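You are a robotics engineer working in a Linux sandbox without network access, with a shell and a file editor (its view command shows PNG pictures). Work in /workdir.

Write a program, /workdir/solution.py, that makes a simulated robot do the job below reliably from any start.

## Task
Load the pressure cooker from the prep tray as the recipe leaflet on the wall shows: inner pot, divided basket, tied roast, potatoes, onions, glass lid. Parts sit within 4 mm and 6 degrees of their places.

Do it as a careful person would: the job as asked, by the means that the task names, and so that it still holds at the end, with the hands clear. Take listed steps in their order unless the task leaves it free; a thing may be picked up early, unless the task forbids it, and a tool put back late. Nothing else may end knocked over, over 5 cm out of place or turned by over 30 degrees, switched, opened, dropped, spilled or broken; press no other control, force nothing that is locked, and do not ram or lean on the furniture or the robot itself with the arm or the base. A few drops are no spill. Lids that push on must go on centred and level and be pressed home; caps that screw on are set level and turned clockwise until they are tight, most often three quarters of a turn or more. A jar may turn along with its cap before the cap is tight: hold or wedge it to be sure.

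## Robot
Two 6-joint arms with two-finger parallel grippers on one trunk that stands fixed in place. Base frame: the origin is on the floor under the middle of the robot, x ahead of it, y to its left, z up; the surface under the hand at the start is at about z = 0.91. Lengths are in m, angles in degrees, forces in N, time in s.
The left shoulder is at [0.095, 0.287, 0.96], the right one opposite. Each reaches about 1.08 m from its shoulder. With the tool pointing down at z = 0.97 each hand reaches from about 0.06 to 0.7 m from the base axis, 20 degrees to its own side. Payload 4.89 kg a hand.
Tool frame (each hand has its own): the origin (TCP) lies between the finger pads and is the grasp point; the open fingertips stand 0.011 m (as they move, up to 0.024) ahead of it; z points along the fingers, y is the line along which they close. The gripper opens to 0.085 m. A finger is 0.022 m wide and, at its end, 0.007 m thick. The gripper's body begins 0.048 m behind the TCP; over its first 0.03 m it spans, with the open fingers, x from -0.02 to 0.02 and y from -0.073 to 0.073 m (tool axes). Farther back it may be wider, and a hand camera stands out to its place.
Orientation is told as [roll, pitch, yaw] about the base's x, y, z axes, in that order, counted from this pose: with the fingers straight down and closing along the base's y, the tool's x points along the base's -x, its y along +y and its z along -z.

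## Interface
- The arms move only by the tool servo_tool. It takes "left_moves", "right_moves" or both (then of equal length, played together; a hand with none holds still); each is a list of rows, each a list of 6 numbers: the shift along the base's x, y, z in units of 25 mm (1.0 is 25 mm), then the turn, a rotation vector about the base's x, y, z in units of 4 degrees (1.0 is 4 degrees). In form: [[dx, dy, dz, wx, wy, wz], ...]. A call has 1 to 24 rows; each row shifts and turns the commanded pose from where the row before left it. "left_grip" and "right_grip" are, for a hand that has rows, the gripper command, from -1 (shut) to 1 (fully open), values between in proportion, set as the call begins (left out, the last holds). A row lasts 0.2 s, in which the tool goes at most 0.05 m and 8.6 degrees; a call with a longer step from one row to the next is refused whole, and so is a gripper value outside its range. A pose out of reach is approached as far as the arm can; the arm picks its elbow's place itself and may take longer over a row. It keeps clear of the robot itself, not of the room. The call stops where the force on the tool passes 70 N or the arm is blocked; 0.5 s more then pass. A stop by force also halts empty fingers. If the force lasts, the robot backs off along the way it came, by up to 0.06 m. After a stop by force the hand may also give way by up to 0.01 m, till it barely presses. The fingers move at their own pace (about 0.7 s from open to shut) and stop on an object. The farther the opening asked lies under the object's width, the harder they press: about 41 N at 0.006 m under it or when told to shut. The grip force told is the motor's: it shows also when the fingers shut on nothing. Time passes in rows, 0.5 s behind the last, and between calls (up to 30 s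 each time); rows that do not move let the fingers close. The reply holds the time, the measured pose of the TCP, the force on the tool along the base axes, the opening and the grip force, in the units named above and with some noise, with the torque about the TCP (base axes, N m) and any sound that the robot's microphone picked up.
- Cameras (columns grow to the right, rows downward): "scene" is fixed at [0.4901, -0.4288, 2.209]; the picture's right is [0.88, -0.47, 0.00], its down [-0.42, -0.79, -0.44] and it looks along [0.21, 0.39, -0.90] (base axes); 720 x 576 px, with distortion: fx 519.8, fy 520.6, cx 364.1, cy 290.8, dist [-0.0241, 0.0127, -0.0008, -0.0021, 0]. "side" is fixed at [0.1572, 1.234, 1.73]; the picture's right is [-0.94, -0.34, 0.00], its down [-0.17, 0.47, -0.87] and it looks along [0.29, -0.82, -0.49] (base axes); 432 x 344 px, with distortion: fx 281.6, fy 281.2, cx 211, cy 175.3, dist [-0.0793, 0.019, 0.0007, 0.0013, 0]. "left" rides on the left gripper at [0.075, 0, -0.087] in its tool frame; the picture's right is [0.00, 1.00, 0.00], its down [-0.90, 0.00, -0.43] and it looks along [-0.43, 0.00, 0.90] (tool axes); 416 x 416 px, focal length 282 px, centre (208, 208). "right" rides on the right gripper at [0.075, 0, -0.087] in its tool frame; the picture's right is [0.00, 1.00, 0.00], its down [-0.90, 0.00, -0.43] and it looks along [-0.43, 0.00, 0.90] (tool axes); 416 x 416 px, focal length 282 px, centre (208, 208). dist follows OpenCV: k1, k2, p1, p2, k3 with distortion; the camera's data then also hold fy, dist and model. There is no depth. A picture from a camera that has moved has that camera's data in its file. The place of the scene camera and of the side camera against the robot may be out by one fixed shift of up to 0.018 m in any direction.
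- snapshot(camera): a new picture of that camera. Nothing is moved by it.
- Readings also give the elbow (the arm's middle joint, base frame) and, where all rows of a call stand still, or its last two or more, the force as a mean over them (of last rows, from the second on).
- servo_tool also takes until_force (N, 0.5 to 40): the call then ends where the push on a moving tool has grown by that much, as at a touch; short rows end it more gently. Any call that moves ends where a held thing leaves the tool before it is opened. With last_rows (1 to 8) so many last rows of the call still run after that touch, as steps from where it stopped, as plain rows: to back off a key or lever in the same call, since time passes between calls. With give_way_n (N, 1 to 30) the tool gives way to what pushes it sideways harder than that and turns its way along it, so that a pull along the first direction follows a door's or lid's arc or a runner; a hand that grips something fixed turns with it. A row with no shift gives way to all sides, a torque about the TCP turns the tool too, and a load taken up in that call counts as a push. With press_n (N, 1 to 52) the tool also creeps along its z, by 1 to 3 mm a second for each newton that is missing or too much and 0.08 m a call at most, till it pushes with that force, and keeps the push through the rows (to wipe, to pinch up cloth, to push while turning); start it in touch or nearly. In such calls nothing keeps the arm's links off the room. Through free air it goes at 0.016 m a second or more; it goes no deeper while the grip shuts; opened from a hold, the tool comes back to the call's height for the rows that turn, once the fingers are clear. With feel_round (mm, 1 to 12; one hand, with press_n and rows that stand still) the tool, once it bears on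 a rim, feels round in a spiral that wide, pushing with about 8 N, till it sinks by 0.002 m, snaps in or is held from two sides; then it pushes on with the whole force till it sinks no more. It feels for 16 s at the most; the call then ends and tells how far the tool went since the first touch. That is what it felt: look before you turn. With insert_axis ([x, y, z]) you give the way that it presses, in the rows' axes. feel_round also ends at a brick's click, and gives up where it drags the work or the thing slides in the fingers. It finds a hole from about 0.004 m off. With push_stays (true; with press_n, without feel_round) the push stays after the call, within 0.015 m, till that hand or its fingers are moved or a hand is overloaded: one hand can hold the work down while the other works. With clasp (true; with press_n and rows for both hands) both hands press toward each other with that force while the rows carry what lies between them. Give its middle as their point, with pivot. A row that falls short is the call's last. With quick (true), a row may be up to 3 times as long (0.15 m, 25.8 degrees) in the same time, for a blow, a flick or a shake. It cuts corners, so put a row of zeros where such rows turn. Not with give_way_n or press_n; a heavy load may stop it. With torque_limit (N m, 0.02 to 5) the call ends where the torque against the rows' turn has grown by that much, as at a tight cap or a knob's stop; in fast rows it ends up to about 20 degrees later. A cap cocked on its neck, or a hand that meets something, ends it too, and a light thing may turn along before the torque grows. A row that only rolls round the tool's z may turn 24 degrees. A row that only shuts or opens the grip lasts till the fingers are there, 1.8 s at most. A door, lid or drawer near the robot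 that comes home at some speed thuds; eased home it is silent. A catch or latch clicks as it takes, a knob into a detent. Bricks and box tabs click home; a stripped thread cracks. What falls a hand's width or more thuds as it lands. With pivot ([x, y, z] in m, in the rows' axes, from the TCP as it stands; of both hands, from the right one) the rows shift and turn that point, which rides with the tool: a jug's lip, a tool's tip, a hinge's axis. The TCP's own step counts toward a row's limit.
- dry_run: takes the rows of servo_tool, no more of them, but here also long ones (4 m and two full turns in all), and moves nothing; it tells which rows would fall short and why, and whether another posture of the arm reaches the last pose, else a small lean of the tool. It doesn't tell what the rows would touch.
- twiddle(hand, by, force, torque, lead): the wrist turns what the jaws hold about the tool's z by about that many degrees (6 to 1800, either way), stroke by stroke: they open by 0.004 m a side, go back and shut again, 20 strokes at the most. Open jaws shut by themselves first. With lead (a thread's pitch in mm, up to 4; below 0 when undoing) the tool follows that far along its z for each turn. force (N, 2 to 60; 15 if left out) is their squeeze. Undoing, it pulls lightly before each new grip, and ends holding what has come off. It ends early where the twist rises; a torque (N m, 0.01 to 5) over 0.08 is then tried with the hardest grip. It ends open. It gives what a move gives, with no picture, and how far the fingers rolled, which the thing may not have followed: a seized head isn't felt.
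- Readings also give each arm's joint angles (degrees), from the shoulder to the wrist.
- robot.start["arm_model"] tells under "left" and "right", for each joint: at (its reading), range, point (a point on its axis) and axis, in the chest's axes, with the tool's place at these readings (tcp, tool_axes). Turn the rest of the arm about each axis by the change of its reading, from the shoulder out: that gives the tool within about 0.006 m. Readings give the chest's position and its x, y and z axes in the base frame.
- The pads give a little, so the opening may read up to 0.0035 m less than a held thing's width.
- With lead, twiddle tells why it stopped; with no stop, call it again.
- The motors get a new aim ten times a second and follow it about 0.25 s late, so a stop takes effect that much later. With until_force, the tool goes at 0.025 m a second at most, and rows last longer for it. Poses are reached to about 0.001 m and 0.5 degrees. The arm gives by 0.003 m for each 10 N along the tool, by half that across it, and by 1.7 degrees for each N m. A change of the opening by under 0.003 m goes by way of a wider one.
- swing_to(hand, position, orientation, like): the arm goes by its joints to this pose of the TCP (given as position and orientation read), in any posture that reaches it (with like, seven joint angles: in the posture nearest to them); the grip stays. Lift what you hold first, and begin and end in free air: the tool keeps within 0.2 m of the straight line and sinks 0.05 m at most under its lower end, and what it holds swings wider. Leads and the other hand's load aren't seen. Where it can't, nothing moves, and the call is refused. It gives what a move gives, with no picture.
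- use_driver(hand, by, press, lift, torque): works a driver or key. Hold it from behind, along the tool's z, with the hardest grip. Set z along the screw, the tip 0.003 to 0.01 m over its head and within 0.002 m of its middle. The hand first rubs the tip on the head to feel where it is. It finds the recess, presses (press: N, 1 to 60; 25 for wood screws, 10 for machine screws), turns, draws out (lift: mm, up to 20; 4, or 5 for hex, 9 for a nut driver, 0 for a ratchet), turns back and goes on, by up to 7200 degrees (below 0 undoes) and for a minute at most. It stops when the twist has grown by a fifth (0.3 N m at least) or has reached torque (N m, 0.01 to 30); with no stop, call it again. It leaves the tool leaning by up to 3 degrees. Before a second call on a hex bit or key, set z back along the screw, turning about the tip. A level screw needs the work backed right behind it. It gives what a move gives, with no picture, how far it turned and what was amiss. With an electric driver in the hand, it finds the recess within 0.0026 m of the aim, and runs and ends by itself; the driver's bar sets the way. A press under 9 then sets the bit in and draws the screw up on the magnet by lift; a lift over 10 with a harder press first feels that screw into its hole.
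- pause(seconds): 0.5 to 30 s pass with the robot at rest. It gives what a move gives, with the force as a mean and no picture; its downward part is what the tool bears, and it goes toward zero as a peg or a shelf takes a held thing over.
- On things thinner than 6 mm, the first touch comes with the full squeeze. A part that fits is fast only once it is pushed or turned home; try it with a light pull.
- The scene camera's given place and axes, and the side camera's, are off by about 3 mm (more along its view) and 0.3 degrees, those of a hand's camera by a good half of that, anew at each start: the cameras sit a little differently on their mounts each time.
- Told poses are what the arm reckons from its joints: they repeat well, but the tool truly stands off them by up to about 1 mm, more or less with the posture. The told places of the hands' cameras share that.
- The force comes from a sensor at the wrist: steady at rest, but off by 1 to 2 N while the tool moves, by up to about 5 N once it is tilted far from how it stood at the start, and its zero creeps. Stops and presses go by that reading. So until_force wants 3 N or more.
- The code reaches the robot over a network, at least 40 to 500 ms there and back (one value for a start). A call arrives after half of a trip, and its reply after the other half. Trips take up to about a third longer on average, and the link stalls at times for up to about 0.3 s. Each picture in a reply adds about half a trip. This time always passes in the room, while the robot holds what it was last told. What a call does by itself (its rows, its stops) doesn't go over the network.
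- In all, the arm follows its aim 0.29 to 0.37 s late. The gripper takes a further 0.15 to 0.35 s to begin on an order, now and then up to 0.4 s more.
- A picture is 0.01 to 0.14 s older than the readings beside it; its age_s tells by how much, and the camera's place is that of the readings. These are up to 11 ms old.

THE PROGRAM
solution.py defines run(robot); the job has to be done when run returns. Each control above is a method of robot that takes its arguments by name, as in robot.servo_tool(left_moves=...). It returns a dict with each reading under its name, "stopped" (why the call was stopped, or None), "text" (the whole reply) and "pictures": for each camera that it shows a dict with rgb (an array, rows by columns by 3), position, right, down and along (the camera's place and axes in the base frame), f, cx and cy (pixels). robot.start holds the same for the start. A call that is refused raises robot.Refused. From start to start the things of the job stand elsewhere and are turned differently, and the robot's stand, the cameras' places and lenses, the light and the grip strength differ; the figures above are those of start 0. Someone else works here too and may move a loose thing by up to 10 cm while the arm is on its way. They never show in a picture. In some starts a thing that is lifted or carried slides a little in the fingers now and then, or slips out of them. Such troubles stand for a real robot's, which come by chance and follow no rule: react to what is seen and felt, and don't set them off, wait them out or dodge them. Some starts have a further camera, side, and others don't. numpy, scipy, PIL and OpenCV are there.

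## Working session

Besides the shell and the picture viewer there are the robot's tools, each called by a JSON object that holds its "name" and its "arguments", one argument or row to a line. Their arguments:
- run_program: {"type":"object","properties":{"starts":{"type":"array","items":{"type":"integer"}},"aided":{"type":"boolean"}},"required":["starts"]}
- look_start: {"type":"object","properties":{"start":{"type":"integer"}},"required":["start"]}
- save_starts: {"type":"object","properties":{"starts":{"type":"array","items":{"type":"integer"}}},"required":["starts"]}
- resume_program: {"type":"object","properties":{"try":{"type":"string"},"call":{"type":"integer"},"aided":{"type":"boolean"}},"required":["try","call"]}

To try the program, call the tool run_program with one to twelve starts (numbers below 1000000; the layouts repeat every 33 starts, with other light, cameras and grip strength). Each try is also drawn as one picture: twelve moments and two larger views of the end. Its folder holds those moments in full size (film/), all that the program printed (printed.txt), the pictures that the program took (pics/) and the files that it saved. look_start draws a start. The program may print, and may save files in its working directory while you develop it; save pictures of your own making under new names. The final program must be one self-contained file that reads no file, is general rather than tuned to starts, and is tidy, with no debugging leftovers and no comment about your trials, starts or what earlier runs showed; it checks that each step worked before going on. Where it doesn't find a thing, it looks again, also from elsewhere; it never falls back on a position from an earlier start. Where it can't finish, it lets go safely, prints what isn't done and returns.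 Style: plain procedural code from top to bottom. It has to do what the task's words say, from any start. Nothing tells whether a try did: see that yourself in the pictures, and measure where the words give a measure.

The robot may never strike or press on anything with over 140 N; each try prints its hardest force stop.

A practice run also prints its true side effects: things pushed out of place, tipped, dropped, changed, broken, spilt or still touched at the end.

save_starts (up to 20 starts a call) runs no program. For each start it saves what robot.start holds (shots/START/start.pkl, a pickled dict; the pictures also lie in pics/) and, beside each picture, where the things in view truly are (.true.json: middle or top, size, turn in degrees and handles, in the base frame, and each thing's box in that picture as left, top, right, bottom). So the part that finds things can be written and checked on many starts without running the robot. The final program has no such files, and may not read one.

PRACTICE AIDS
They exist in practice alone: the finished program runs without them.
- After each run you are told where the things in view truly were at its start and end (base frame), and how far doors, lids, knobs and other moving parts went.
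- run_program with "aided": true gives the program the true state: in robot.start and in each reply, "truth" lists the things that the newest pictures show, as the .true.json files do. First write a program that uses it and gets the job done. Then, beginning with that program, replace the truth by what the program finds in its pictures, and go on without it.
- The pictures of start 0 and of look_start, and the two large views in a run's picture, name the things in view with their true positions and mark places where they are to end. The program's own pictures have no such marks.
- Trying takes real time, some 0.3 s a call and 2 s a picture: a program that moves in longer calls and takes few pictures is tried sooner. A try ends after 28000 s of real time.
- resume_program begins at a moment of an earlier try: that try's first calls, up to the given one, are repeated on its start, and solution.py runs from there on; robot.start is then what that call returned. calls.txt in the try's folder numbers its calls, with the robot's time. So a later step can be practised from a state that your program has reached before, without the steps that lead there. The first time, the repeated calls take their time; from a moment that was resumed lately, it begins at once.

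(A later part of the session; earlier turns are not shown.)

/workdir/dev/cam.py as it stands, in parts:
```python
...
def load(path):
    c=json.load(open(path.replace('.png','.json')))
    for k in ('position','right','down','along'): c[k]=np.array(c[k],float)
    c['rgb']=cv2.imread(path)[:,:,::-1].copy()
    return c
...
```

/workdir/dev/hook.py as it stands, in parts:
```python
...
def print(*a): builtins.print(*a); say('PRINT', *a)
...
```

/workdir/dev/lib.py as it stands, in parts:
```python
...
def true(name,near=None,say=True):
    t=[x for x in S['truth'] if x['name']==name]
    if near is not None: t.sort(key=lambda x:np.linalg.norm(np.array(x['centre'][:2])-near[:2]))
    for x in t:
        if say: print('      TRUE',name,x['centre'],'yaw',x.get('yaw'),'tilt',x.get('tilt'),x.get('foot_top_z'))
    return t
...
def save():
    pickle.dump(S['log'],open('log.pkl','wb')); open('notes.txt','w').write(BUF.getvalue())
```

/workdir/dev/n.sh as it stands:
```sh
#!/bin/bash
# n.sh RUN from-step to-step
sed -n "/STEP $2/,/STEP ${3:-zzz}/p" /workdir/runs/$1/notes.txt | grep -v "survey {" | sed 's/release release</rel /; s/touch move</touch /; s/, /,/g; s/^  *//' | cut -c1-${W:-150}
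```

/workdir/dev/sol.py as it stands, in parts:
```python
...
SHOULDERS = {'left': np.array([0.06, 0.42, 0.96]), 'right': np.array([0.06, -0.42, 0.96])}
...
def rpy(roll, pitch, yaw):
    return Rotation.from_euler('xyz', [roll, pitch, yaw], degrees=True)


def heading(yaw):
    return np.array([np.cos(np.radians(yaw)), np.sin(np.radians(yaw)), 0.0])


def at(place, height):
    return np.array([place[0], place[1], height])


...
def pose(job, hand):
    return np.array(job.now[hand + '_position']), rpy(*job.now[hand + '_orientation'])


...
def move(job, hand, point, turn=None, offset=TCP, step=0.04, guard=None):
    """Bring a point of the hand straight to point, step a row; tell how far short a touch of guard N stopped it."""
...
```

{"name": "resume_program", "arguments": {
  "try": "016_start3",
  "call": 382,
  "aided": true
}}

```text
start 3: the program ran to its end; ended at 960 s after 13 calls; force stops 0; side effects: none; picture: runs/017_start3/film.png
truly, at the start (base frame, m): inner pot middle [0.48, 0.415, 0.992], turned -82.0 degrees; roasting basket middle [0.418, 0.085, 0.979], turned 24.0 degrees; basket divider middle [0.45, -0.063, 0.955], turned -90.0 degrees; basket divider middle [0.45, -0.108, 0.955], turned -90.0 degrees; tied roast middle [0.45, -0.181, 0.942], turned 2.0 degrees; red potato middle [0.405, -0.266, 0.935], turned -90.0 degrees; white onion middle [0.495, -0.265, 0.936], turned -90.0 degrees; red potato middle [0.524, -0.476, 0.931], turned -32.0 degrees; white onion middle [0.496, -0.333, 0.936], turned -20.0 degrees; glass lid middle [0.754, 0.356, 0.935], turned -90.0 degrees; minus key middle [0.61, 0.109, 1.068], slid to -0.0 (shut 0.0, open 0.002); plus key middle [0.607, 0.022, 1.068], slid to -0.0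 (shut 0.0, open 0.002); rice key middle [0.61, 0.101, 1.022], slid to -0.0 (shut 0.0, open 0.002); meat key middle [0.608, 0.066, 1.022], slid to -0.0 (shut 0.0, open 0.002); steam key middle [0.607, 0.03, 1.022], slid to -0.0 (shut 0.0, open 0.002); sear key middle [0.61, 0.101, 0.993], slid to -0.0 (shut 0.0, open 0.002)
truly, at the end (base frame, m): inner pot middle [0.764, 0.055, 1.078], turned -83.0 degrees; roasting basket middle [0.767, 0.056, 1.065], turned 85.0 degrees; basket divider middle [0.771, 0.091, 1.055], turned -95.0 degrees; basket divider middle [0.766, 0.021, 1.055], turned -95.0 degrees; tied roast middle [0.763, 0.057, 1.042], turned -2.0 degrees; red potato middle [0.788, -0.01, 1.035], turned -162.0 degrees; white onion middle [0.797, 0.114, 1.036], turned -85.0 degrees; red potato middle [0.731, -0.002, 1.035], turned -147.0 degrees; white onion middle [0.744, 0.122, 1.036], turned 84.0 degrees; glass lid middle [0.764, 0.055, 1.184], turned -93.0 degrees; pressure cooker middle [0.765, 0.06, 1.031], turned -92.0 degrees; plus key middle [0.607, 0.022, 1.068], slid to -0.0 (shut 0.0, open 0.002); minus key middle [0.61, 0.109, 1.068], slid to -0.0 (shut 0.0, open 0.002); meat key middle [0.608, 0.066, 1.022], slid to -0.0 (shut 0.0, open 0.002); steam key middle [0.607, 0.03, 1.022], slid to -0.0 (shut 0.0, open 0.002); rice key middle [0.61, 0.101, 1.022], slid to -0.0 (shut 0.0, open 0.002)
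truly, parts that move: minus key slides from 0 (shut) to 2 (open) mm: -0 at the start, -0 to -0 on the way, -0 at the end; plus key slides from 0 (shut) to 2 (open) mm: -0 at the start, -0 to -0 on the way, -0 at the end; rice key slides from 0 (shut) to 2 (open) mm: -0 at the start, -0 to -0 on the way, -0 at the end; meat key slides from 0 (shut) to 2 (open) mm: -0 at the start, -0 to -0 on the way, -0 at the end; steam key slides from 0 (shut) to 2 (open) mm: -0 at the start, -0 to -0 on the way, -0 at the end; sear key slides from 0 (shut) to 2 (open) mm: -0 at the start, -0 to -0 on the way, -0 at the end; box front inner flap turns from 0 (shut) to 150 (open) degrees: -0 at the start, -0 to -0 on the way, -0 at the end; box near outer flap turns from 0 (shut) to 150 (open) degrees: 6.4 at the start, 6.4 to 6.4 on the way, 6.4 at the end
a [0.7578, 0.0561, 1.2455] [-0.1, -24.9, 23.8] [1.1, -0.5, -4.9] [0.06, 0.17, 0.02] [('inner pot', [0.764, 0.06, 1.078], 0, [0.996, 1.161]), ('glass lid', [0.764, 0.059, 1.218], 0, [1.194, 1.243])]
b [0.758, 0.0555, 1.2125] [-0.4, -25.0, 24.1] [1.1, -0.3, -2.5] [0.03, 0.17, 0.04] [('inner pot', [0.764, 0.06, 1.078], 0, [0.996, 1.161]), ('glass lid', [0.764, 0.058, 1.185], 0, [1.16, 1.211])]
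time_s: 938.4
left_position: [0.7577, 0.0558, 1.2124]
left_orientation: [-0.4, -25.1, 24.2]
left_force: [2.6, -0.4, 7.4]
left_mean force: [2.09, -0.22, 4.67]
left_torque: [-0.21, 0.26, 0.06]
left_gripper_width: 0.0448
left_grip_force: 28.4
left_joint angles: [23.2, 33.9, 0.0, 43.1, 94.9, 107.9, 44.5]
left_elbow: [0.275, 0.3199, 1.313]
right_position: [0.6996, -0.1159, 1.2156]
right_orientation: [0.3, -61.5, 69.8]
right_force: [2.4, 0.2, -2.0]
right_mean force: [2.06, 0.21, -1.81]
right_torque: [0.16, 0.09, 0.33]
right_gripper_width: 0.0624
right_grip_force: 0.1
right_joint angles: [-3.0, 12.5,
c [0.7577, 0.0558, 1.2124] [-0.4, -25.1, 24.2] [2.6, -0.4, 7.4] [-0.21, 0.26, 0.06] [('inner pot', [0.764, 0.06, 1.078], 0, [0.996, 1.161]), ('glass lid', [0.764, 0.058, 1.185], 0, [1.159, 1.211])]
time_s: 956.0
left_position: [0.7575, 0.0524, 1.2109]
left_orientation: [0.1, -25.2, 21.7]
left_force: [10.3, 1.6, 1.2]
left_mean force: [2.21, 0.36, 3.57]
left_torque: [0.18, 0.22, 0.18]
left_gripper_width: 0.0448
left_grip_force: 29.1
left_joint angles: [23.4, 33.7, 0.0, 43.8, 95.8, 107.6, 42.2]
left_elbow: [0.274, 0.32, 1.3141]
right_position: [0.7001, -0.1158, 1.2153]
right_orientation: [0.3, -61.5, 69.8]
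right_force: [2.0, 0.4, -1.7]
right_mean force: [2.18, 0.37, -2.18]
right_torque: [0.1, 0.1, 0.27]
right_gripper_width: 0.0624
right_grip_force: 0.0
right_joint angles: [-3.0, 12.4, 0.0, 
d [0.7575, 0.0524, 1.2109] [0.1, -25.2, 21.7] [10.3, 1.6, 1.2] [0.18, 0.22, 0.18] [('inner pot', [0.764, 0.055, 1.079], 0, [0.996, 1.161]), ('glass lid', [0.764, 0.055, 1.184], 0, [1.158, 1.209])]
e [0.7576, 0.0524, 1.2109] [0.1, -25.1, 21.7] [1.9, -0.8, -0.4] [0.13, 0.22, 0.07] [('inner pot', [0.764, 0.055, 1.078], 0, [0.996, 1.161]), ('glass lid', [0.764, 0.055, 1.184], 0, [1.158, 1.209])]
```

```bash
cd /workdir && ls runs/017_start3 && python3 -c "
from PIL import Image
ims=[Image.open('runs/017_start3/%s.png'%t).crop((0,110,416,290)).resize((1248,540),Image.LANCZOS) for t in 'ae']
o=Image.new('RGB',(1248,1080))
for i,m in enumerate(ims): o.paste(m,(0,540*i))
o.save('view/a.png')"
```

```text
a.png
b.png
c.png
calls.txt
d.png
e.png
film
film.png
pics
printed.txt
solution.py
```

View /workdir/view/a.png

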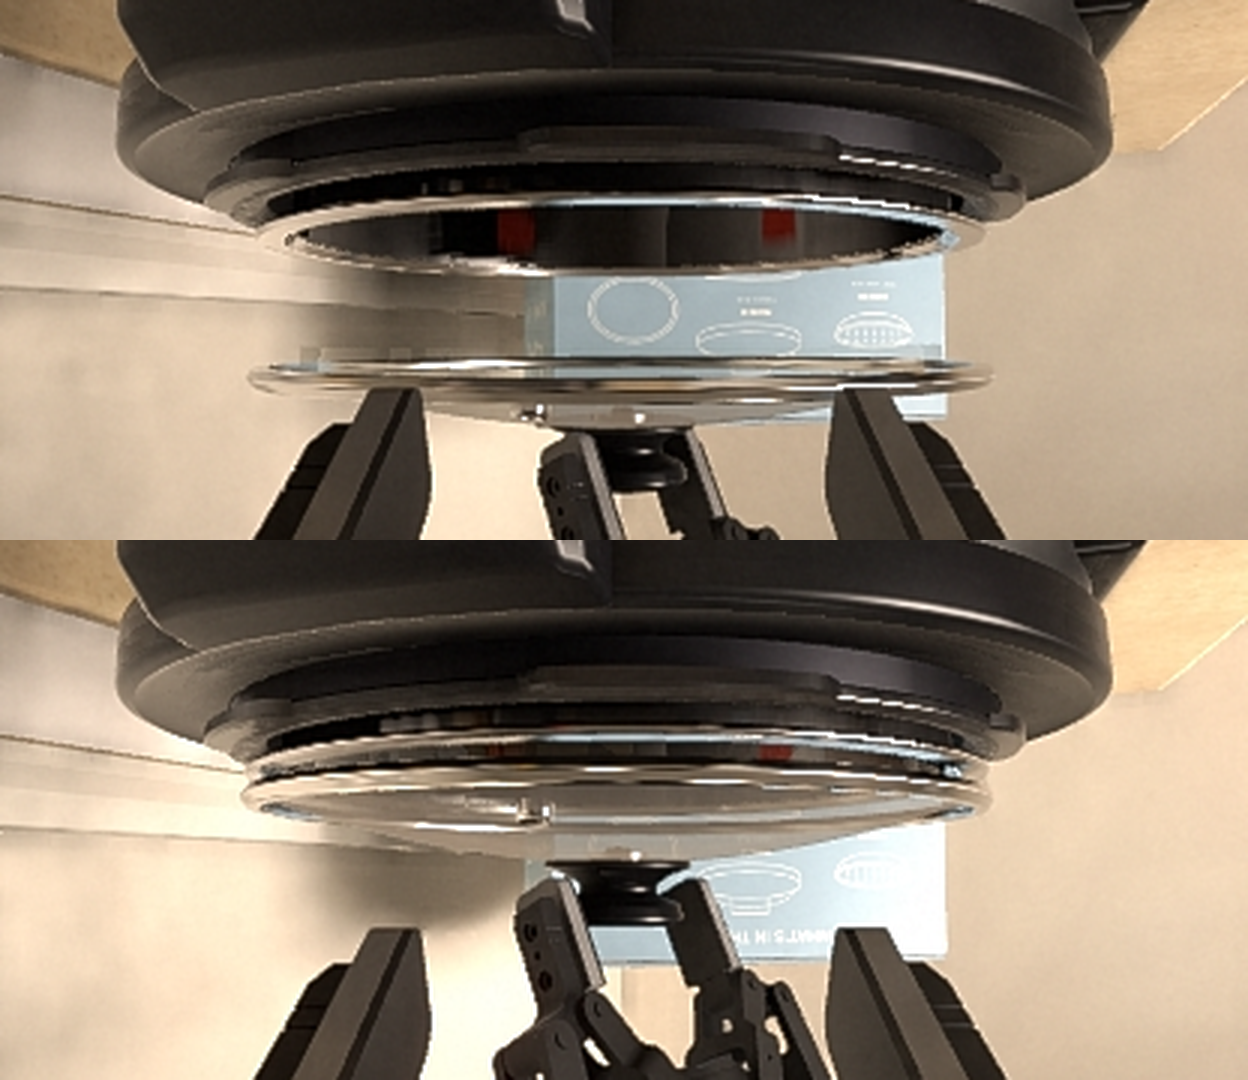

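```bash
cd /workdir && cat > dev/x1.py <<'EOF'

def run(robot):
    job = SimpleNamespace(robot=robot, now=robot.start, hand='left', hold=None, surveys=0, leads={}, cooker=None,
                          turns={hand: rpy(*robot.start[hand + '_orientation']) for hand in SHOULDERS}, mounts={}, counter={})
    def rep(tag):
        out = robot.snapshot(camera='left'); t = out['truth']; t = t if isinstance(t, list) else t['things']
        r = job.now; d = {x['name']: x for x in t}; L = d['glass lid']; P = d.get('inner pot')
        print(tag, r['left_position'], r['left_orientation'], r.get('left_mean force'), L['centre'], L['tilt'], L['foot_top_z'], P and P['centre'][:2])
    tcp, turn = pose(job, 'left')
    base = at(tcp + [0, 0.001, 0], 1.217)
    for dx, dy, f in ((0, 0, 8), (0, 0, 20), (0, 0, 32), (0, 1.5, 10), (0, 3, 10), (0, 6, 10), (0, -3, 10), (1.5, 0, 10), (3, 0, 10), (6, 0, 10), (-1.5, 0, 10), (-3, 0, 10), (-6, 0, 10)):
        move(job, 'left', base + np.array([dx, dy, 0]) / 1000, turn, step=0.002)
        job.now = robot.servo_tool(left_moves=[[0] * 6] * 14, press_n=f, insert_axis=[0, 0, -1])
        rep('%s %s %s' % (dx, dy, f))
        move(job, 'left', at(pose(job, 'left')[0], 1.217), turn, step=0.002)
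EOF
cat dev/sol.py dev/x1.py > solution.py
python3 - <<'EOF'
import glob,pickle
for f in sorted(glob.glob('/workdir/runs/*/log.pkl')):
    L=pickle.load(open(f,'rb'))
    if not L: continue
    e=L[-1]
    try:
        d={x['name']:x for x in e['truth']}
    except Exception as ex: continue
    if 'glass lid' in d and d['glass lid']['centre'][2]>1.1:
        l=d['glass lid']; p=d.get('inner pot')
        print(f.split('/')[-2], l['centre'], l['tilt'], l['foot_top_z'], l['yaw'], p and (p['centre'],p['yaw']))
EOF
```

```text
011_start10 [0.715, 0.26, 1.184] 3 [1.153, 1.216] -92.0 ([0.712, 0.259, 1.078], -81.0)
011_start13 [0.765, 0.41, 1.184] 2 [1.154, 1.214] -92.0 ([0.763, 0.41, 1.078], 171.0)
011_start17 [0.764, 0.36, 1.185] 3 [1.154, 1.216] -93.0 ([0.762, 0.36, 1.078], -9.0)
011_start21 [0.815, 0.111, 1.185] 3 [1.153, 1.216] -92.0 ([0.81, 0.109, 1.078], -81.0)
011_start27 [0.763, 0.46, 1.184] 2 [1.154, 1.214] -92.0 ([0.763, 0.46, 1.078], -81.0)
011_start3 [0.764, 0.06, 1.185] 3 [1.154, 1.216] -92.0 ([0.761, 0.059, 1.078], -81.0)
011_start31 [0.765, 0.311, 1.184] 3 [1.153, 1.216] -92.0 ([0.762, 0.31, 1.078], -81.0)
011_start4 [0.764, 0.36, 1.184] 2 [1.153, 1.215] -92.0 ([0.763, 0.359, 1.078], -81.0)
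011_start6 [0.865, 0.31, 1.184] 3 [1.154, 1.215] -92.0 ([0.862, 0.311, 1.078], -88.0)
016_start21 [0.816, 0.111, 1.185] 1 [1.157, 1.212] -91.0 ([0.815, 0.111, 1.078], -81.0)
016_start3 [0.764, 0.058, 1.184] 2 [1.153, 1.215] -91.0 ([0.764, 0.06, 1.078], -81.0)
```

{"name": "resume_program", "arguments": {
  "try": "016_start3",
  "call": 382,
  "aided": true
}}

```text
start 3: the program ran to its end; ended at 1034 s after 53 calls; force stops 0; side effects: glass lid is still touched; picture: runs/018_start3/film.png
truly, at the start (base frame, m): inner pot middle [0.48, 0.415, 0.992], turned -82.0 degrees; roasting basket middle [0.418, 0.085, 0.979], turned 24.0 degrees; basket divider middle [0.45, -0.063, 0.955], turned -90.0 degrees; basket divider middle [0.45, -0.108, 0.955], turned -90.0 degrees; tied roast middle [0.45, -0.181, 0.942], turned 2.0 degrees; red potato middle [0.405, -0.266, 0.935], turned -90.0 degrees; white onion middle [0.495, -0.265, 0.936], turned -90.0 degrees; red potato middle [0.524, -0.476, 0.931], turned -32.0 degrees; white onion middle [0.496, -0.333, 0.936], turned -20.0 degrees; glass lid middle [0.754, 0.356, 0.935], turned -90.0 degrees; minus key middle [0.61, 0.109, 1.068], slid to -0.0 (shut 0.0, open 0.002); plus key middle [0.607, 0.022, 1.068], slid to -0.0 (shut 0.0, open 0.002); rice key middle [0.61, 0.101, 1.022], slid to -0.0 (shut 0.0, open 0.002); meat key middle [0.608, 0.066, 1.022], slid to -0.0 (shut 0.0, open 0.002); steam key middle [0.607, 0.03, 1.022], slid to -0.0 (shut 0.0, open 0.002); sear key middle [0.61, 0.101, 0.993], slid to -0.0 (shut 0.0, open 0.002)
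truly, at the end (base frame, m): inner pot middle [0.763, 0.06, 1.078], turned -81.0 degrees; roasting basket middle [0.766, 0.061, 1.065], turned 87.0 degrees; basket divider middle [0.769, 0.097, 1.055], turned -93.0 degrees; basket divider middle [0.767, 0.026, 1.055], turned -92.0 degrees; tied roast middle [0.763, 0.062, 1.042], turned 0.0 degrees; red potato middle [0.79, -0.004, 1.035], turned -160.0 degrees; white onion middle [0.795, 0.121, 1.036], turned -83.0 degrees; red potato middle [0.733, 0.002, 1.035], turned -145.0 degrees; white onion middle [0.741, 0.127, 1.036], turned 86.0 degrees; glass lid middle [0.758, 0.059, 1.186], turned -91.0 degrees; pressure cooker middle [0.765, 0.06, 1.031], turned -92.0 degrees; meat key middle [0.608, 0.066, 1.022], slid to -0.0 (shut 0.0, open 0.002); steam key middle [0.607, 0.03, 1.022], slid to -0.0 (shut 0.0, open 0.002); rice key middle [0.61, 0.101, 1.022], slid to -0.0 (shut 0.0, open 0.002); slow key middle [0.608, 0.066, 0.993], slid to -0.0 (shut 0.0, open 0.002); warm key middle [0.607, 0.03, 0.993], slid to -0.0 (shut 0.0, open 0.002)
truly, parts that move: minus key slides from 0 (shut) to 2 (open) mm: -0 at the start, -0 to -0 on the way, -0 at the end; plus key slides from 0 (shut) to 2 (open) mm: -0 at the start, -0 to -0 on the way, -0 at the end; rice key slides from 0 (shut) to 2 (open) mm: -0 at the start, -0 to -0 on the way, -0 at the end; meat key slides from 0 (shut) to 2 (open) mm: -0 at the start, -0 to -0 on the way, -0 at the end; steam key slides from 0 (shut) to 2 (open) mm: -0 at the start, -0 to -0 on the way, -0 at the end; sear key slides from 0 (shut) to 2 (open) mm: -0 at the start, -0 to -0 on the way, -0 at the end; slow key slides from 0 (shut) to 2 (open) mm: -0 at the start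, -0 to -0 on the way, -0 at the end; warm key slides from 0 (shut) to 2 (open) mm: -0 at the start, -0 to -0 on the way, -0 at the end
0 0 8 [0.7576, 0.0568, 1.2123] [0.1, -24.9, 23.7] [3.19, -1.48, 2.3] [0.763, 0.06, 1.185] 1 [1.159, 1.211] [0.764, 0.06]
0 0 20 [0.758, 0.0572, 1.2114] [-0.2, -25.5, 23.9] [9.09, -1.86, 12.59] [0.764, 0.06, 1.184] 1 [1.157, 1.212] [0.764, 0.06]
0 0 32 [0.7577, 0.0571, 1.2114] [-0.3, -25.0, 24.1] [8.57, -0.61, 23.59] [0.764, 0.06, 1.184] 1 [1.157, 1.212] [0.764, 0.06]
0 1.5 10 [0.7576, 0.0572, 1.2115] [-0.2, -24.2, 23.8] [5.92, -2.73, 5.76] [0.763, 0.06, 1.184] 1 [1.157, 1.212] [0.763, 0.06]
0 3 10 [0.758, 0.061, 1.2123] [0.3, -25.6, 23.7] [6.4, -2.64, 4.42] [0.764, 0.064, 1.185] 1 [1.159, 1.212] [0.763, 0.06]
0 6 10 [0.7577, 0.063, 1.2129] [-0.3, -24.9, 23.9] [1.69, -0.47, 4.55] [0.764, 0.066, 1.186] 0 [1.161, 1.21] [0.763, 0.06]
0 -3 10 [0.7586, 0.0548, 1.2121] [-1.0, -25.0, 24.3] [2.95, 0.66, 4.2] [0.765, 0.057, 1.185] 1 [1.158, 1.212] [0.763, 0.06]
1.5 0 10 [0.7587, 0.057, 1.2118] [-0.6, -25.3, 24.2] [1.09, -0.08, 4.23] [0.765, 0.06, 1.185] 2 [1.157, 1.213] [0.763, 0.06]
3 0 10 [0.7596, 0.0577, 1.2112] [0.1, -25.4, 23.3] [1.09, 0.39, 3.95] [0.767, 0.061, 1.184] 3 [1.153, 1.216] [0.763, 0.06]
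6 0 10 [0.7639, 0.0575, 1.2121] [-0.4, -25.1, 24.0] [1.23, 0.05, 4.34] [0.771, 0.06, 1.185] 3 [1.154, 1.216] [0.763, 0.06]
-1.5 0 10 [0.7568, 0.057, 1.2114] [0.8, -25.1, 23.5] [5.87, -2.39, 4.24] [0.763, 0.06, 1.185] 2 [1.155, 1.215] [0.763, 0.06]
-3 0 10 [0.7545, 0.0569, 1.2123] [0.2, -24.9, 23.8] [2.48, -0.96, 4.08] [0.761, 0.06, 1.185] 0 [1.16, 1.211] [0.763, 0.06]
-6 0 10 [0.7513, 0.0564, 1.2126] [-0.1, -25.3, 23.5] [1.13, -0.32, 4.46] [0.758, 0.059, 1.186] 0 [1.161, 1.21] [0.763, 0.06]
```

```bash
cd /workdir && python3 - <<'EOF'
s=open('dev/x1.py').read()
i=s.index("    base = ")
s=s[:i]+'''    off = turn.inv().apply([0.0062, 0.003, -0.05])
    base = np.array([0.7642, 0.060, 1.167])
    for spin in (3, 6, 9, 11, 14, 17, 20, -4, -7, -10):
        t = rpy(0, 0, spin) * turn
        move(job, 'left', base, t, off, step=0.002)
        job.now = robot.servo_tool(left_moves=[[0] * 6] * 16, press_n=10, insert_axis=[0, 0, -1])
        rep('%s' % spin)
        move(job, 'left', at(pose(job, 'left')[0], 1.217), t, step=0.002)
'''
open('dev/x1.py','w').write(s)
EOF
cat dev/sol.py dev/x1.py > solution.py
```

```text
(no output)
```

{"name": "resume_program", "arguments": {
  "try": "016_start3",
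  "call": 382,
  "aided": true
}}

```text
start 3: the program ran to its end; ended at 1015 s after 41 calls; force stops 0; side effects: glass lid is still touched; picture: runs/019_start3/film.png
truly, at the start (base frame, m): inner pot middle [0.48, 0.415, 0.992], turned -82.0 degrees; roasting basket middle [0.418, 0.085, 0.979], turned 24.0 degrees; basket divider middle [0.45, -0.063, 0.955], turned -90.0 degrees; basket divider middle [0.45, -0.108, 0.955], turned -90.0 degrees; tied roast middle [0.45, -0.181, 0.942], turned 2.0 degrees; red potato middle [0.405, -0.266, 0.935], turned -90.0 degrees; white onion middle [0.495, -0.265, 0.936], turned -90.0 degrees; red potato middle [0.524, -0.476, 0.931], turned -32.0 degrees; white onion middle [0.496, -0.333, 0.936], turned -20.0 degrees; glass lid middle [0.754, 0.356, 0.935], turned -90.0 degrees; minus key middle [0.61, 0.109, 1.068], slid to -0.0 (shut 0.0, open 0.002); plus key middle [0.607, 0.022, 1.068], slid to -0.0 (shut 0.0, open 0.002); rice key middle [0.61, 0.101, 1.022], slid to -0.0 (shut 0.0, open 0.002); meat key middle [0.608, 0.066, 1.022], slid to -0.0 (shut 0.0, open 0.002); steam key middle [0.607, 0.03, 1.022], slid to -0.0 (shut 0.0, open 0.002); sear key middle [0.61, 0.101, 0.993], slid to -0.0 (shut 0.0, open 0.002)
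truly, at the end (base frame, m): inner pot middle [0.764, 0.06, 1.078], turned -81.0 degrees; roasting basket middle [0.767, 0.061, 1.065], turned 87.0 degrees; basket divider middle [0.77, 0.096, 1.055], turned -93.0 degrees; basket divider middle [0.768, 0.026, 1.055], turned -92.0 degrees; tied roast middle [0.763, 0.062, 1.042], turned 0.0 degrees; red potato middle [0.79, -0.004, 1.035], turned -160.0 degrees; white onion middle [0.795, 0.12, 1.036], turned -83.0 degrees; red potato middle [0.734, 0.002, 1.035], turned -145.0 degrees; white onion middle [0.742, 0.126, 1.036], turned 86.0 degrees; glass lid middle [0.764, 0.06, 1.185], turned -102.0 degrees; pressure cooker middle [0.765, 0.06, 1.031], turned -92.0 degrees; meat key middle [0.608, 0.066, 1.022], slid to -0.0 (shut 0.0, open 0.002); steam key middle [0.607, 0.03, 1.022], slid to -0.0 (shut 0.0, open 0.002); rice key middle [0.61, 0.101, 1.022], slid to -0.0 (shut 0.0, open 0.002); slow key middle [0.608, 0.066, 0.993], slid to -0.0 (shut 0.0, open 0.002); warm key middle [0.607, 0.03, 0.993], slid to -0.0 (shut 0.0, open 0.002)
truly, parts that move: minus key slides from 0 (shut) to 2 (open) mm: -0 at the start, -0 to -0 on the way, -0 at the end; plus key slides from 0 (shut) to 2 (open) mm: -0 at the start, -0 to -0 on the way, -0 at the end; rice key slides from 0 (shut) to 2 (open) mm: -0 at the start, -0 to -0 on the way, -0 at the end; meat key slides from 0 (shut) to 2 (open) mm: -0 at the start, -0 to -0 on the way, -0 at the end; steam key slides from 0 (shut) to 2 (open) mm: -0 at the start, -0 to -0 on the way, -0 at the end; sear key slides from 0 (shut) to 2 (open) mm: -0 at the start, -0 to -0 on the way, -0 at the end; slow key slides from 0 (shut) to 2 (open) mm: -0 at the start, -0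 to -0 on the way, -0 at the end; warm key slides from 0 (shut) to 2 (open) mm: -0 at the start, -0 to -0 on the way, -0 at the end
3 [0.7581, 0.0562, 1.2119] [-1.1, -25.0, 27.4] [3.34, 1.05, 4.22] [0.764, 0.059, 1.185] 1 [1.157, 1.212] [0.764, 0.06]
6 [0.7585, 0.0561, 1.2104] [1.6, -25.2, 29.0] [4.46, -2.63, 4.44] [0.764, 0.06, 1.183] 2 [1.154, 1.213] [0.764, 0.06]
9 [0.758, 0.0556, 1.2074] [-0.5, -25.1, 33.1] [3.01, -1.4, 3.62] [0.764, 0.06, 1.18] 0 [1.154, 1.206] [0.764, 0.06]
11 [0.7583, 0.0559, 1.2062] [-0.3, -24.8, 34.5] [3.31, -1.57, 3.36] [0.764, 0.06, 1.179] 0 [1.154, 1.204] [0.764, 0.06]
14 [0.7581, 0.0556, 1.2097] [-0.3, -25.1, 37.5] [2.76, -1.24, 3.96] [0.764, 0.06, 1.183] 0 [1.158, 1.207] [0.764, 0.06]
17 [0.7586, 0.0556, 1.2116] [-1.2, -24.9, 41.6] [0.93, 0.38, 4.14] [0.764, 0.06, 1.184] 1 [1.158, 1.211] [0.764, 0.06]
20 [0.7588, 0.055, 1.2115] [-0.8, -25.4, 44.2] [0.84, 0.25, 4.09] [0.764, 0.06, 1.185] 2 [1.156, 1.213] [0.764, 0.06]
-4 [0.7578, 0.0577, 1.2107] [1.0, -25.2, 19.2] [2.29, -1.27, 4.5] [0.765, 0.061, 1.184] 2 [1.152, 1.215] [0.764, 0.06]
-7 [0.7571, 0.058, 1.2086] [0.2, -25.0, 16.7] [2.96, -2.18, 3.82] [0.764, 0.06, 1.182] 1 [1.153, 1.21] [0.764, 0.06]
-10 [0.7569, 0.0578, 1.21] [0.4, -25.1, 13.8] [3.15, -2.07, 4.13] [0.764, 0.06, 1.183] 2 [1.153, 1.213] [0.764, 0.06]
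```

```bash
cd /workdir && python3 - <<'EOF'
s=open('dev/x1.py').read()
i=s.index("    base = ")
s=s[:i]+'''    base = np.array([0.7642, 0.060, 1.167])
    for give in ({}, {'give_way_n': 2}):
      for spin, dx, dy in ((11, 2, 0), (11, -2, 0), (11, 0, 2), (11, 0, -2), (11, 3.5, 0), (11, -3.5, 0), (11, 0, 3.5), (14, 1, 1), (8, -1, 1)):
        t = rpy(0, 0, spin) * turn
        move(job, 'left', base + np.array([dx, dy, 0]) / 1000, t, off, step=0.002)
        job.now = robot.servo_tool(left_moves=[[0] * 6] * 24, press_n=14, insert_axis=[0, 0, -1], **give)
        rep('%s %s %s %s' % (len(give), spin, dx, dy))
        move(job, 'left', at(pose(job, 'left')[0], 1.217), t, step=0.002)
'''
s=s.replace("r.get('left_mean force'),","r.get('left_mean force'), r['left_torque'],")
open('dev/x1.py','w').write(s)
EOF
cat dev/sol.py dev/x1.py > solution.py
python3 - <<'EOF'
import pickle,json,glob
for s in range(33):
    d={}
    for f in glob.glob(f'/workdir/shots/{s}/pics/*.true.json'):
        for x in json.load(open(f))['things']: d.setdefault(x['name'],x)
    g=lambda n:(d[n]['centre'][:2],d[n]['yaw']) if n in d else None
    print(s,g('inner pot'),g('glass lid'),g('pressure cooker'),g('tied roast'),g('roasting basket'))
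EOF
for r in 0 3 6 21; do W=170 dev/n.sh 016_start$r 'inner pot' 'basket'; done
```

```text
0 ([0.426, 0.654], -82.0) ([0.704, 0.606], -90.0) None ([0.403, 0.043], 2.0) ([0.394, 0.347], 97.0)
1 ([0.428, 0.713], -81.0) ([0.705, 0.656], -90.0) None ([0.409, 0.106], 3.0) ([0.416, 0.45], 93.0)
2 ([0.48, 0.515], -82.0) ([0.754, 0.456], -90.0) None ([0.456, -0.109], 3.0) ([0.413, 0.142], 81.0)
3 ([0.48, 0.415], -82.0) ([0.754, 0.356], -90.0) None ([0.45, -0.181], 2.0) ([0.418, 0.085], 24.0)
4 ([0.48, 0.715], -82.0) ([0.755, 0.656], -90.0) None ([0.465, 0.087], 2.0) ([0.465, 0.345], -90.0)
5 ([0.48, 0.715], -82.0) ([0.755, 0.656], -90.0) None ([0.465, 0.087], 2.0) ([0.465, 0.345], -90.0)
6 ([0.589, 0.668], -88.0) ([0.854, 0.606], -90.0) None ([0.554, 0.026], 1.0) ([0.554, 0.394], -5.0)
7 ([0.478, 0.498], -80.0) ([0.754, 0.456], -90.0) None ([0.465, -0.113], 2.0) ([0.464, 0.214], 20.0)
8 ([0.528, 0.451], -83.0) ([0.804, 0.406], -90.0) None ([0.509, -0.161], 2.0) ([0.508, 0.097], -90.0)
9 ([0.48, 0.815], -82.0) ([0.755, 0.756], -90.0) None ([0.456, 0.194], 3.0) ([0.412, 0.493], 102.0)
10 ([0.436, 0.61], -85.0) ([0.704, 0.556], -90.0) None ([0.374, 0.003], 177.0) ([0.379, 0.36], 114.0)
11 ([0.403, 0.846], 1.0) ([0.704, 0.706], -90.0) None ([0.397, 0.158], 1.0) ([0.371, 0.457], 14.0)
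12 ([0.525, 0.743], 89.0) ([0.805, 0.706], -90.0) None ([0.515, 0.137], 2.0) ([0.472, 0.423], 175.0)
13 ([0.48, 0.745], 173.0) ([0.755, 0.706], -90.0) None ([0.465, 0.137], 2.0) ([0.475, 0.469], 94.0)
14 ([0.53, 0.465], -82.0) ([0.804, 0.406], -90.0) None ([0.515, -0.163], 2.0) ([0.499, 0.156], 73.0)
15 ([0.477, 0.756], -83.0) ([0.755, 0.706], -90.0) None ([0.465, 0.137], 2.0) ([0.465, 0.395], -90.0)
16 ([0.477, 0.413], -84.0) ([0.754, 0.356], -90.0) None ([0.465, -0.213], 2.0) ([0.45, 0.143], 81.0)
17 ([0.482, 0.698], -7.0) ([0.755, 0.656], -90.0) None ([0.465, 0.087], 2.0) ([0.422, 0.423], -91.0)
18 ([0.53, 0.565], -82.0) ([0.805, 0.506], -90.0) None ([0.515, -0.063], 2.0) ([0.487, 0.212], 64.0)
19 ([0.488, 0.668], -86.0) ([0.755, 0.606], -90.0) None ([0.465, 0.037], 2.0) ([0.447, 0.365], 21.0)
20 ([0.48, 0.515], -82.0) ([0.754, 0.456], -90.0) None ([0.45, -0.091], 1.0) ([0.457, 0.167], -91.0)
21 ([0.53, 0.465], -82.0) ([0.804, 0.406], -90.0) None ([0.515, -0.163], 2.0) ([0.482, 0.218], -91.0)
22 ([0.48, 0.715], -82.0) ([0.755, 0.656], -90.0) None ([0.447, 0.097], 1.0) ([0.425, 0.442], 162.0)
23 ([0.559, 0.71], 180.0) ([0.854, 0.656], -90.0) None ([0.54, 0.106], 171.0) ([0.557, 0.366], -92.0)
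24 ([0.428, 0.459], -175.0) ([0.754, 0.356], -90.0) None ([0.465, -0.213], 2.0) ([0.46, 0.143], -80.0)
25 ([0.529, 0.461], -82.0) ([0.804, 0.406], -90.0) None ([0.528, -0.138], -175.0) ([0.485, 0.177], -94.0)
26 ([0.443, 0.693], 5.0) ([0.755, 0.656], -90.0) None ([0.436, 0.092], 170.0) ([0.453, 0.351], -89.0)
27 ([0.48, 0.815], -82.0) ([0.755, 0.756], -90.0) None ([0.465, 0.187], 2.0) ([0.465, 0.445], -90.0)
28 ([0.429, 0.746], 2.0) ([0.704, 0.706], -90.0) None ([0.403, 0.152], 1.0) ([0.409, 0.41], -91.0)
29 ([0.43, 0.715], -82.0) ([0.704, 0.656], -90.0) None ([0.373, 0.111], -8.0) ([0.397, 0.354], -97.0)
30 ([0.547, 0.637], -87.0) ([0.855, 0.556], -90.0) None ([0.548, -0.004], 1.0) ([0.552, 0.254], -91.0)
31 ([0.48, 0.665], -82.0) ([0.755, 0.606], -90.0) None ([0.465, 0.037], 2.0) ([0.459, 0.357], -167.0)
32 ([0.43, 0.695], -85.0) ([0.705, 0.656], -90.0) None ([0.415, 0.087], 2.0) ([0.412, 0.44], 83.0)
#15 STEP inner pot t53
#17 close left inner pot score 1.00 err [-1.0,-2.3,-0.0] TRUE [-289.0,344.0,992.0] y-82 t0
#21 grasp<put_pot inner pot score 0.87 last 0.46 err [-0.6,-1.7,-0.0] TRUE [-289.0,344.0,992.0] y-82 t0
#24 shut t78 p[-399.8,341.9,1047.5] o[-10.5,0.1,90.1] F[1.5,-0.1,-0.2] w0.0101 g38 
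#25 put_pot inner pot score 0.11 err [0.2,-3.6,-1.0] TRUE [-291.0,346.0,993.0] y-81 t0
#32 touch put_pot t109 p[-109.2,-2.6,1175.5] o[-11.6,0.0,90.2] F[4.4,0.8,-6.7] w0.0105 g38 
#40 rel put_pot t124 p[-110.0,-2.9,1178.7] o[-11.0,-0.1,90.0] F[1.1,0.4,2.8] w0.0343 g0 
#46 see_pot<pot_placed inner pot score 1.14 err [-1.2,-1.8,-0.0] TRUE [0.0,-1.0,1078.0] y-81 t0
#46 STEP basket t138
#16 STEP inner pot t54
#18 close left inner pot score 1.19 err [-0.6,-1.2,-0.0] TRUE [-285.0,355.0,992.0] y-82 t0
#22 grasp<put_pot inner pot score 1.01 last 0.40 err [-0.2,-1.2,-0.0] TRUE [-285.0,355.0,992.0] y-82 t0
#25 shut t75 p[-395.1,354.2,1048.0] o[-10.8,0.2,89.9] F[0.9,0.4,0.3] w0.0100 g27 
#26 put_pot inner pot score 0.12 err [0.9,0.3,-1.0] TRUE [-287.0,356.0,993.0] y-81 t0
#34 touch put_pot t106 p[-108.8,-2.8,1175.6] o[-11.5,0.1,90.4] F[2.5,-0.4,-6.2] w0.0104 g26 
#42 rel put_pot t119 p[-109.1,-2.7,1179.3] o[-11.6,0.0,89.7] F[0.9,-1.0,2.7] w0.0344 g0 
#48 see_pot<pot_placed inner pot score 1.37 err [0.4,-1.0,-0.0] TRUE [5.0,-1.0,1078.0] y-81 t0
#55 rel slide<pot_placed t148 p[-113.2,-0.6,1179.6] o[-0.5,0.0,89.9] F[-2.4,-0.2,1.7] w0.0136 g29 
#61 see_pot<pot_placed inner pot score 1.38 err [0.0,-1.3,-0.0] TRUE [-2.0,0.0,1078.0] y-81 t0
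#68 rel slide<pot_placed t175 p[-112.3,-1.3,1179.6] o[-0.3,0.0,90.0] F[-1.7,-0.2,-0.2] w0.0136 g29 
#74 see_pot<pot_placed inner pot score 1.36 err [0.2,-1.4,-0.0] TRUE [-1.0,0.0,1078.0] y-81 t0
#74 STEP basket t187
#16 STEP inner pot t52
#18 close left inner pot score 1.15 err [-1.5,-1.2,-0.0] TRUE [-276.0,358.0,992.0] y-88 t0
#22 grasp<put_pot inner pot score 0.99 last 0.60 err [-0.7,-0.8,-0.0] TRUE [-276.0,358.0,992.0] y-88 t0
#25 shut t72 p[-385.3,356.9,1047.0] o[-9.9,-0.2,90.3] F[-0.4,-0.3,-0.4] w0.0112 g28 
#26 put_pot inner pot score 0.15 err [-0.3,-0.1,-1.0] TRUE [-276.0,359.0,993.0] y-87 t0
#33 touch put_pot t100 p[-108.8,-0.4,1175.7] o[-11.4,0.1,90.3] F[3.3,0.0,-7.4] w0.0112 g28 
#41 rel put_pot t114 p[-110.4,-0.7,1179.4] o[-11.6,0.0,89.9] F[1.0,-0.2,1.4] w0.0348 g0 
#47 see_pot<pot_placed inner pot score 1.26 err [-0.9,-0.3,-0.0] TRUE [5.0,1.0,1078.0] y-88 t0
#54 rel slide<pot_placed t140 p[-113.9,0.2,1179.6] o[-0.1,-0.1,90.1] F[-1.8,0.9,0.2] w0.0152 g30 
#60 see_pot<pot_placed inner pot score 1.28 err [-0.7,-0.1,-0.0] TRUE [-2.0,3.0,1078.0] y-86 t0
#67 rel slide<pot_placed t166 p[-114.0,-0.2,1179.9] o[-0.1,0.0,90.4] F[-2.4,-0.1,0.3] w0.0148 g30 
#73 see_pot<pot_placed inner pot score 1.38 err [-0.9,-0.3,-0.0] TRUE [-2.0,4.0,1078.0] y-84 t0
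#80 rel slide<pot_placed t191 p[-113.8,-0.1,1179.7] o[0.0,0.0,90.6] F[-0.8,-2.4,-1.4] w0.0140 g30 
#86 see_pot<pot_placed inner pot score 1.29 err [-1.0,-0.1,-0.0] TRUE [-2.0,5.0,1078.0] y-81 t0
PRINT inner pot: not seen in its place
#88 close: no inner pot [0.59,0.67,1.08]
PRINT Stopping: no inner pot is to be seen
PRINT Not done: inner pot,basket,left divider,right divider,roast,first potato,second potato,first onion,second onion,lid
#16 STEP inner pot t54
#18 close left inner pot score 0.98 err [-1.2,0.5,-0.0] TRUE [-285.0,355.0,992.0] y-82 t0
#22 grasp<put_pot inner pot score 0.90 last 0.54 err [-1.3,0.1,-0.0] TRUE [-285.0,355.0,992.0] y-82 t0
#25 shut t75 p[-397.0,354.8,1048.1] o[-10.6,0.3,89.8] F[-1.3,-1.2,0.0] w0.0104 g37 
#26 put_pot inner pot score 0.23 err [0.0,0.5,-1.0] TRUE [-288.0,356.0,993.0] y-81 t0
#33 touch put_pot t105 p[-110.1,-1.2,1177.2] o[-11.5,0.1,90.1] F[1.7,-0.8,-3.0] w0.0104 g37 
#41 rel put_pot t119 p[-109.3,-1.4,1179.1] o[-11.4,-0.2,90.0] F[0.7,0.0,2.5] w0.0344 g0 
#47 see_pot<pot_placed inner pot score 1.20 err [-1.0,1.3,-0.0] TRUE [3.0,-1.0,1078.0] y-81 t0
#54 rel slide<pot_placed t145 p[-112.8,1.7,1179.3] o[-0.3,0.0,89.9] F[-0.7,-0.7,-0.3] w0.0136 g40 
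#60 see_pot<pot_placed inner pot score 1.20 err [-0.0,1.4,-0.0] TRUE [-2.0,0.0,1078.0] y-81 t0
#67 rel slide<pot_placed t171 p[-112.5,0.9,1179.2] o[-0.5,0.1,89.9] F[-2.0,0.6,0.3] w0.0136 g40 
#73 see_pot<pot_placed inner pot score 1.15 err [-0.3,1.9,-0.0] TRUE [-1.0,-1.0,1078.0] y-81 t0
#73 STEP basket t183
```

{"name": "resume_program", "arguments": {
  "try": "016_start3",
  "call": 382,
  "aided": true
}}

```text
start 3: the program ran to its end; ended at 1117 s after 73 calls; force stops 0; side effects: glass lid is still touched; picture: runs/020_start3/film.png
truly, at the start (base frame, m): inner pot middle [0.48, 0.415, 0.992], turned -82.0 degrees; roasting basket middle [0.418, 0.085, 0.979], turned 24.0 degrees; basket divider middle [0.45, -0.063, 0.955], turned -90.0 degrees; basket divider middle [0.45, -0.108, 0.955], turned -90.0 degrees; tied roast middle [0.45, -0.181, 0.942], turned 2.0 degrees; red potato middle [0.405, -0.266, 0.935], turned -90.0 degrees; white onion middle [0.495, -0.265, 0.936], turned -90.0 degrees; red potato middle [0.524, -0.476, 0.931], turned -32.0 degrees; white onion middle [0.496, -0.333, 0.936], turned -20.0 degrees; glass lid middle [0.754, 0.356, 0.935], turned -90.0 degrees; minus key middle [0.61, 0.109, 1.068], slid to -0.0 (shut 0.0, open 0.002); plus key middle [0.607, 0.022, 1.068], slid to -0.0 (shut 0.0, open 0.002); rice key middle [0.61, 0.101, 1.022], slid to -0.0 (shut 0.0, open 0.002); meat key middle [0.608, 0.066, 1.022], slid to -0.0 (shut 0.0, open 0.002); steam key middle [0.607, 0.03, 1.022], slid to -0.0 (shut 0.0, open 0.002); sear key middle [0.61, 0.101, 0.993], slid to -0.0 (shut 0.0, open 0.002)
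truly, at the end (base frame, m): inner pot middle [0.764, 0.06, 1.078], turned -81.0 degrees; roasting basket middle [0.768, 0.061, 1.065], turned 88.0 degrees; basket divider middle [0.77, 0.096, 1.055], turned -92.0 degrees; basket divider middle [0.769, 0.026, 1.055], turned -92.0 degrees; tied roast middle [0.764, 0.061, 1.042], turned 0.0 degrees; red potato middle [0.791, -0.004, 1.035], turned -159.0 degrees; white onion middle [0.796, 0.121, 1.036], turned -82.0 degrees; red potato middle [0.735, 0.002, 1.035], turned -145.0 degrees; white onion middle [0.742, 0.126, 1.036], turned 87.0 degrees; glass lid middle [0.765, 0.061, 1.184], turned -84.0 degrees; pressure cooker middle [0.765, 0.06, 1.031], turned -92.0 degrees; meat key middle [0.608, 0.066, 1.022], slid to -0.0 (shut 0.0, open 0.002); steam key middle [0.607, 0.03, 1.022], slid to -0.0 (shut 0.0, open 0.002); rice key middle [0.61, 0.101, 1.022], slid to -0.0 (shut 0.0, open 0.002); slow key middle [0.608, 0.066, 0.993], slid to -0.0 (shut 0.0, open 0.002); warm key middle [0.607, 0.03, 0.993], slid to -0.0 (shut 0.0, open 0.002)
truly, parts that move: minus key slides from 0 (shut) to 2 (open) mm: -0 at the start, -0 to -0 on the way, -0 at the end; plus key slides from 0 (shut) to 2 (open) mm: -0 at the start, -0 to -0 on the way, -0 at the end; rice key slides from 0 (shut) to 2 (open) mm: -0 at the start, -0 to -0 on the way, -0 at the end; meat key slides from 0 (shut) to 2 (open) mm: -0 at the start, -0 to -0 on the way, -0 at the end; steam key slides from 0 (shut) to 2 (open) mm: -0 at the start, -0 to -0 on the way, -0 at the end; sear key slides from 0 (shut) to 2 (open) mm: -0 at the start, -0 to -0 on the way, -0 at the end; slow key slides from 0 (shut) to 2 (open) mm: -0 at the start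, -0 to -0 on the way, -0 at the end; warm key slides from 0 (shut) to 2 (open) mm: -0 at the start, -0 to -0 on the way, -0 at the end
, 1.214] [0.764, 0.06]
0 11 -2 0 [0.7564, 0.0566, 1.2114] [1.8, -24.8, 34.0] [3.99, 0.66, 9.01] [0.12, 0.53, 0.0] [0.761, 0.061, 1.184] 2 [1.154, 1.215] [0.764, 0.059]
0 11 0 2 [0.7575, 0.0563, 1.2101] [-0.1, -25.1, 34.6] [4.33, -4.51, 8.59] [0.34, 0.52, 0.04] [0.763, 0.061, 1.183] 2 [1.153, 1.214] [0.764, 0.06]
0 11 0 -2 [0.7584, 0.0558, 1.21] [-1.9, -24.6, 36.1] [2.25, 2.46, 8.0] [-0.32, 0.01, 0.12] [0.765, 0.059, 1.183] 2 [1.153, 1.213] [0.764, 0.06]
0 11 3.5 0 [0.7615, 0.0556, 1.2114] [-0.6, -25.3, 34.8] [-0.35, 1.54, 8.12] [-0.66, -0.35, 0.01] [0.768, 0.06, 1.185] 2 [1.156, 1.213] [0.764, 0.059]
0 11 -3.5 0 [0.7546, 0.0569, 1.2115] [1.8, -24.7, 34.0] [4.67, 0.48, 8.76] [0.15, 0.51, 0.0] [0.76, 0.061, 1.184] 2 [1.154, 1.215] [0.764, 0.059]
0 11 0 3.5 [0.7582, 0.0573, 1.2095] [-0.2, -25.0, 34.7] [3.23, -6.9, 8.54] [0.49, 0.37, -0.05] [0.764, 0.061, 1.183] 0 [1.158, 1.207] [0.764, 0.06]
0 14 1 1 [0.7596, 0.0571, 1.2106] [-0.1, -25.6, 37.7] [0.9, -2.03, 8.32] [0.18, 0.26, -0.04] [0.766, 0.062, 1.184] 2 [1.153, 1.215] [0.764, 0.06]
0 8 -1 1 [0.7578, 0.0568, 1.21] [0.4, -24.6, 31.9] [5.95, -4.36, 8.55] [0.34, 0.6, -0.09] [0.764, 0.061, 1.183] 2 [1.153, 1.213] [0.764, 0.06]
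1 11 2 0 [0.7602, 0.0563, 1.2111] [-1.5, -25.4, 35.3] [0.85, 0.28, 8.3] [0.06, 0.15, 0.04] [0.767, 0.06, 1.184] 2 [1.154, 1.214] [0.763, 0.06]
1 11 -2 0 [0.7576, 0.0556, 1.206] [-0.1, -24.7, 35.1] [0.62, 0.82, 7.86] [-0.02, 0.22, 0.07] [0.763, 0.06, 1.179] 0 [1.154, 1.204] [0.763, 0.06]
1 11 0 2 [0.7587, 0.0569, 1.2103] [0.1, -25.3, 34.5] [0.57, -0.25, 8.19] [0.23, 0.22, 0.02] [0.765, 0.061, 1.183] 2 [1.153, 1.214] [0.763, 0.06]
1 11 0 -2 [0.7591, 0.0552, 1.2102] [-1.9, -24.8, 35.6] [0.76, 1.14, 8.09] [0.09, 0.11, 0.03] [0.766, 0.059, 1.183] 2 [1.153, 1.214] [0.764, 0.06]
1 11 3.5 0 [0.7619, 0.0569, 1.2109] [-0.1, -25.7, 34.9] [0.06, 1.18, 8.44] [0.02, 0.17, 0.03] [0.768, 0.061, 1.184] 2 [1.153, 1.215] [0.764, 0.06]
1 11 -3.5 0 [0.7582, 0.0556, 1.206] [0.1, -24.3, 35.0] [2.08, 0.32, 7.76] [-0.06, 0.22, 0.04] [0.764, 0.06, 1.179] 0 [1.154, 1.204] [0.764, 0.06]
1 11 0 3.5 [0.7598, 0.0576, 1.2109] [0.1, -25.9, 34.5] [-0.23, -1.62, 8.05] [-0.04, 0.15, 0.01] [0.766, 0.062, 1.184] 2 [1.152, 1.216] [0.764, 0.06]
1 14 1 1 [0.7602, 0.0563, 1.2111] [-0.8, -24.9, 38.1] [0.53, 0.55, 8.62] [0.04, 0.17, 0.03] [0.766, 0.061, 1.184] 2 [1.153, 1.215] [0.764, 0.06]
1 8 -1 1 [0.7588, 0.0566, 1.2109] [1.5, -25.3, 31.2] [0.53, 0.34, 8.55] [0.0, 0.11, 0.01] [0.765, 0.061, 1.184] 2 [1.153, 1.216] [0.764, 0.06]
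```

```bash
cd /workdir && cat > dev/x1.py <<'EOF'

def run(robot):
    job = SimpleNamespace(robot=robot, now=robot.start, hand='left', hold=None, surveys=0, leads={}, cooker=None,
                          turns={hand: rpy(*robot.start[hand + '_orientation']) for hand in SHOULDERS}, mounts={}, counter={})
    f = open('notes.txt', 'w')
    def see():
        out = robot.snapshot(camera='left'); t = out['truth']; t = t if isinstance(t, list) else t['things']
        d = {x['name']: x for x in t}; return d['glass lid'], d['inner pot']
    tcp, turn = pose(job, 'left')
    off = turn.inv().apply([0.0062, 0.003, -0.05])
    L, P = see()
    for variant in ('slide give', 'slide', 'spiral'):
      for eu, ev, spin in ((0, 1.5, 0), (0, -1.5, 0), (1.5, 0, 0), (-1.5, 1, 0), (0, 0, 2.5), (0, 0, -2.5), (0, 0, 4.5)):
        t = rpy(0, 0, P['yaw'] + 92 + spin) * turn
        u, v = heading(35), heading(125)
        c = at(P['centre'], 1.165) + (eu * u + ev * v) / 1000
        if variant == 'spiral':
            k = np.arange(0, 49); r = 0.0028 * np.sin(np.pi * k / 48)
            path = r[:, None] * np.array([heading(a) for a in k * 30])
        else:
            path = np.linspace(-0.0035, 0.0015, 17)[:, None] * u
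        move(job, 'left', c + path[0], t, off, step=0.002)
        job.now = robot.servo_tool(left_moves=[[0] * 6] * 8, press_n=8, insert_axis=[0, 0, -1])
        z0 = job.now['left_position'][2]
        rows = np.c_[np.diff(path, axis=0) / 0.025, np.zeros((len(path) - 1, 3))].tolist()
        try:
            for i in range(0, len(rows), 24):
                job.now = robot.servo_tool(left_moves=rows[i:i + 24], press_n=8, insert_axis=[0, 0, -1], **({'give_way_n': 2} if 'give' in variant else {}))
        except robot.Refused as e: print(e)
        L, P = see(); r = job.now
        print(variant, eu, ev, spin, z0, r['left_position'][2], r['left_orientation'], r['left_force'], L['centre'], L['tilt'], L['yaw'], P['centre'][:2], P['yaw'], r['stopped'], file=f, flush=True)
        move(job, 'left', at(pose(job, 'left')[0], 1.217), t, step=0.002)
EOF
cat dev/sol.py dev/x1.py > solution.py
```

```text
(no output)
```

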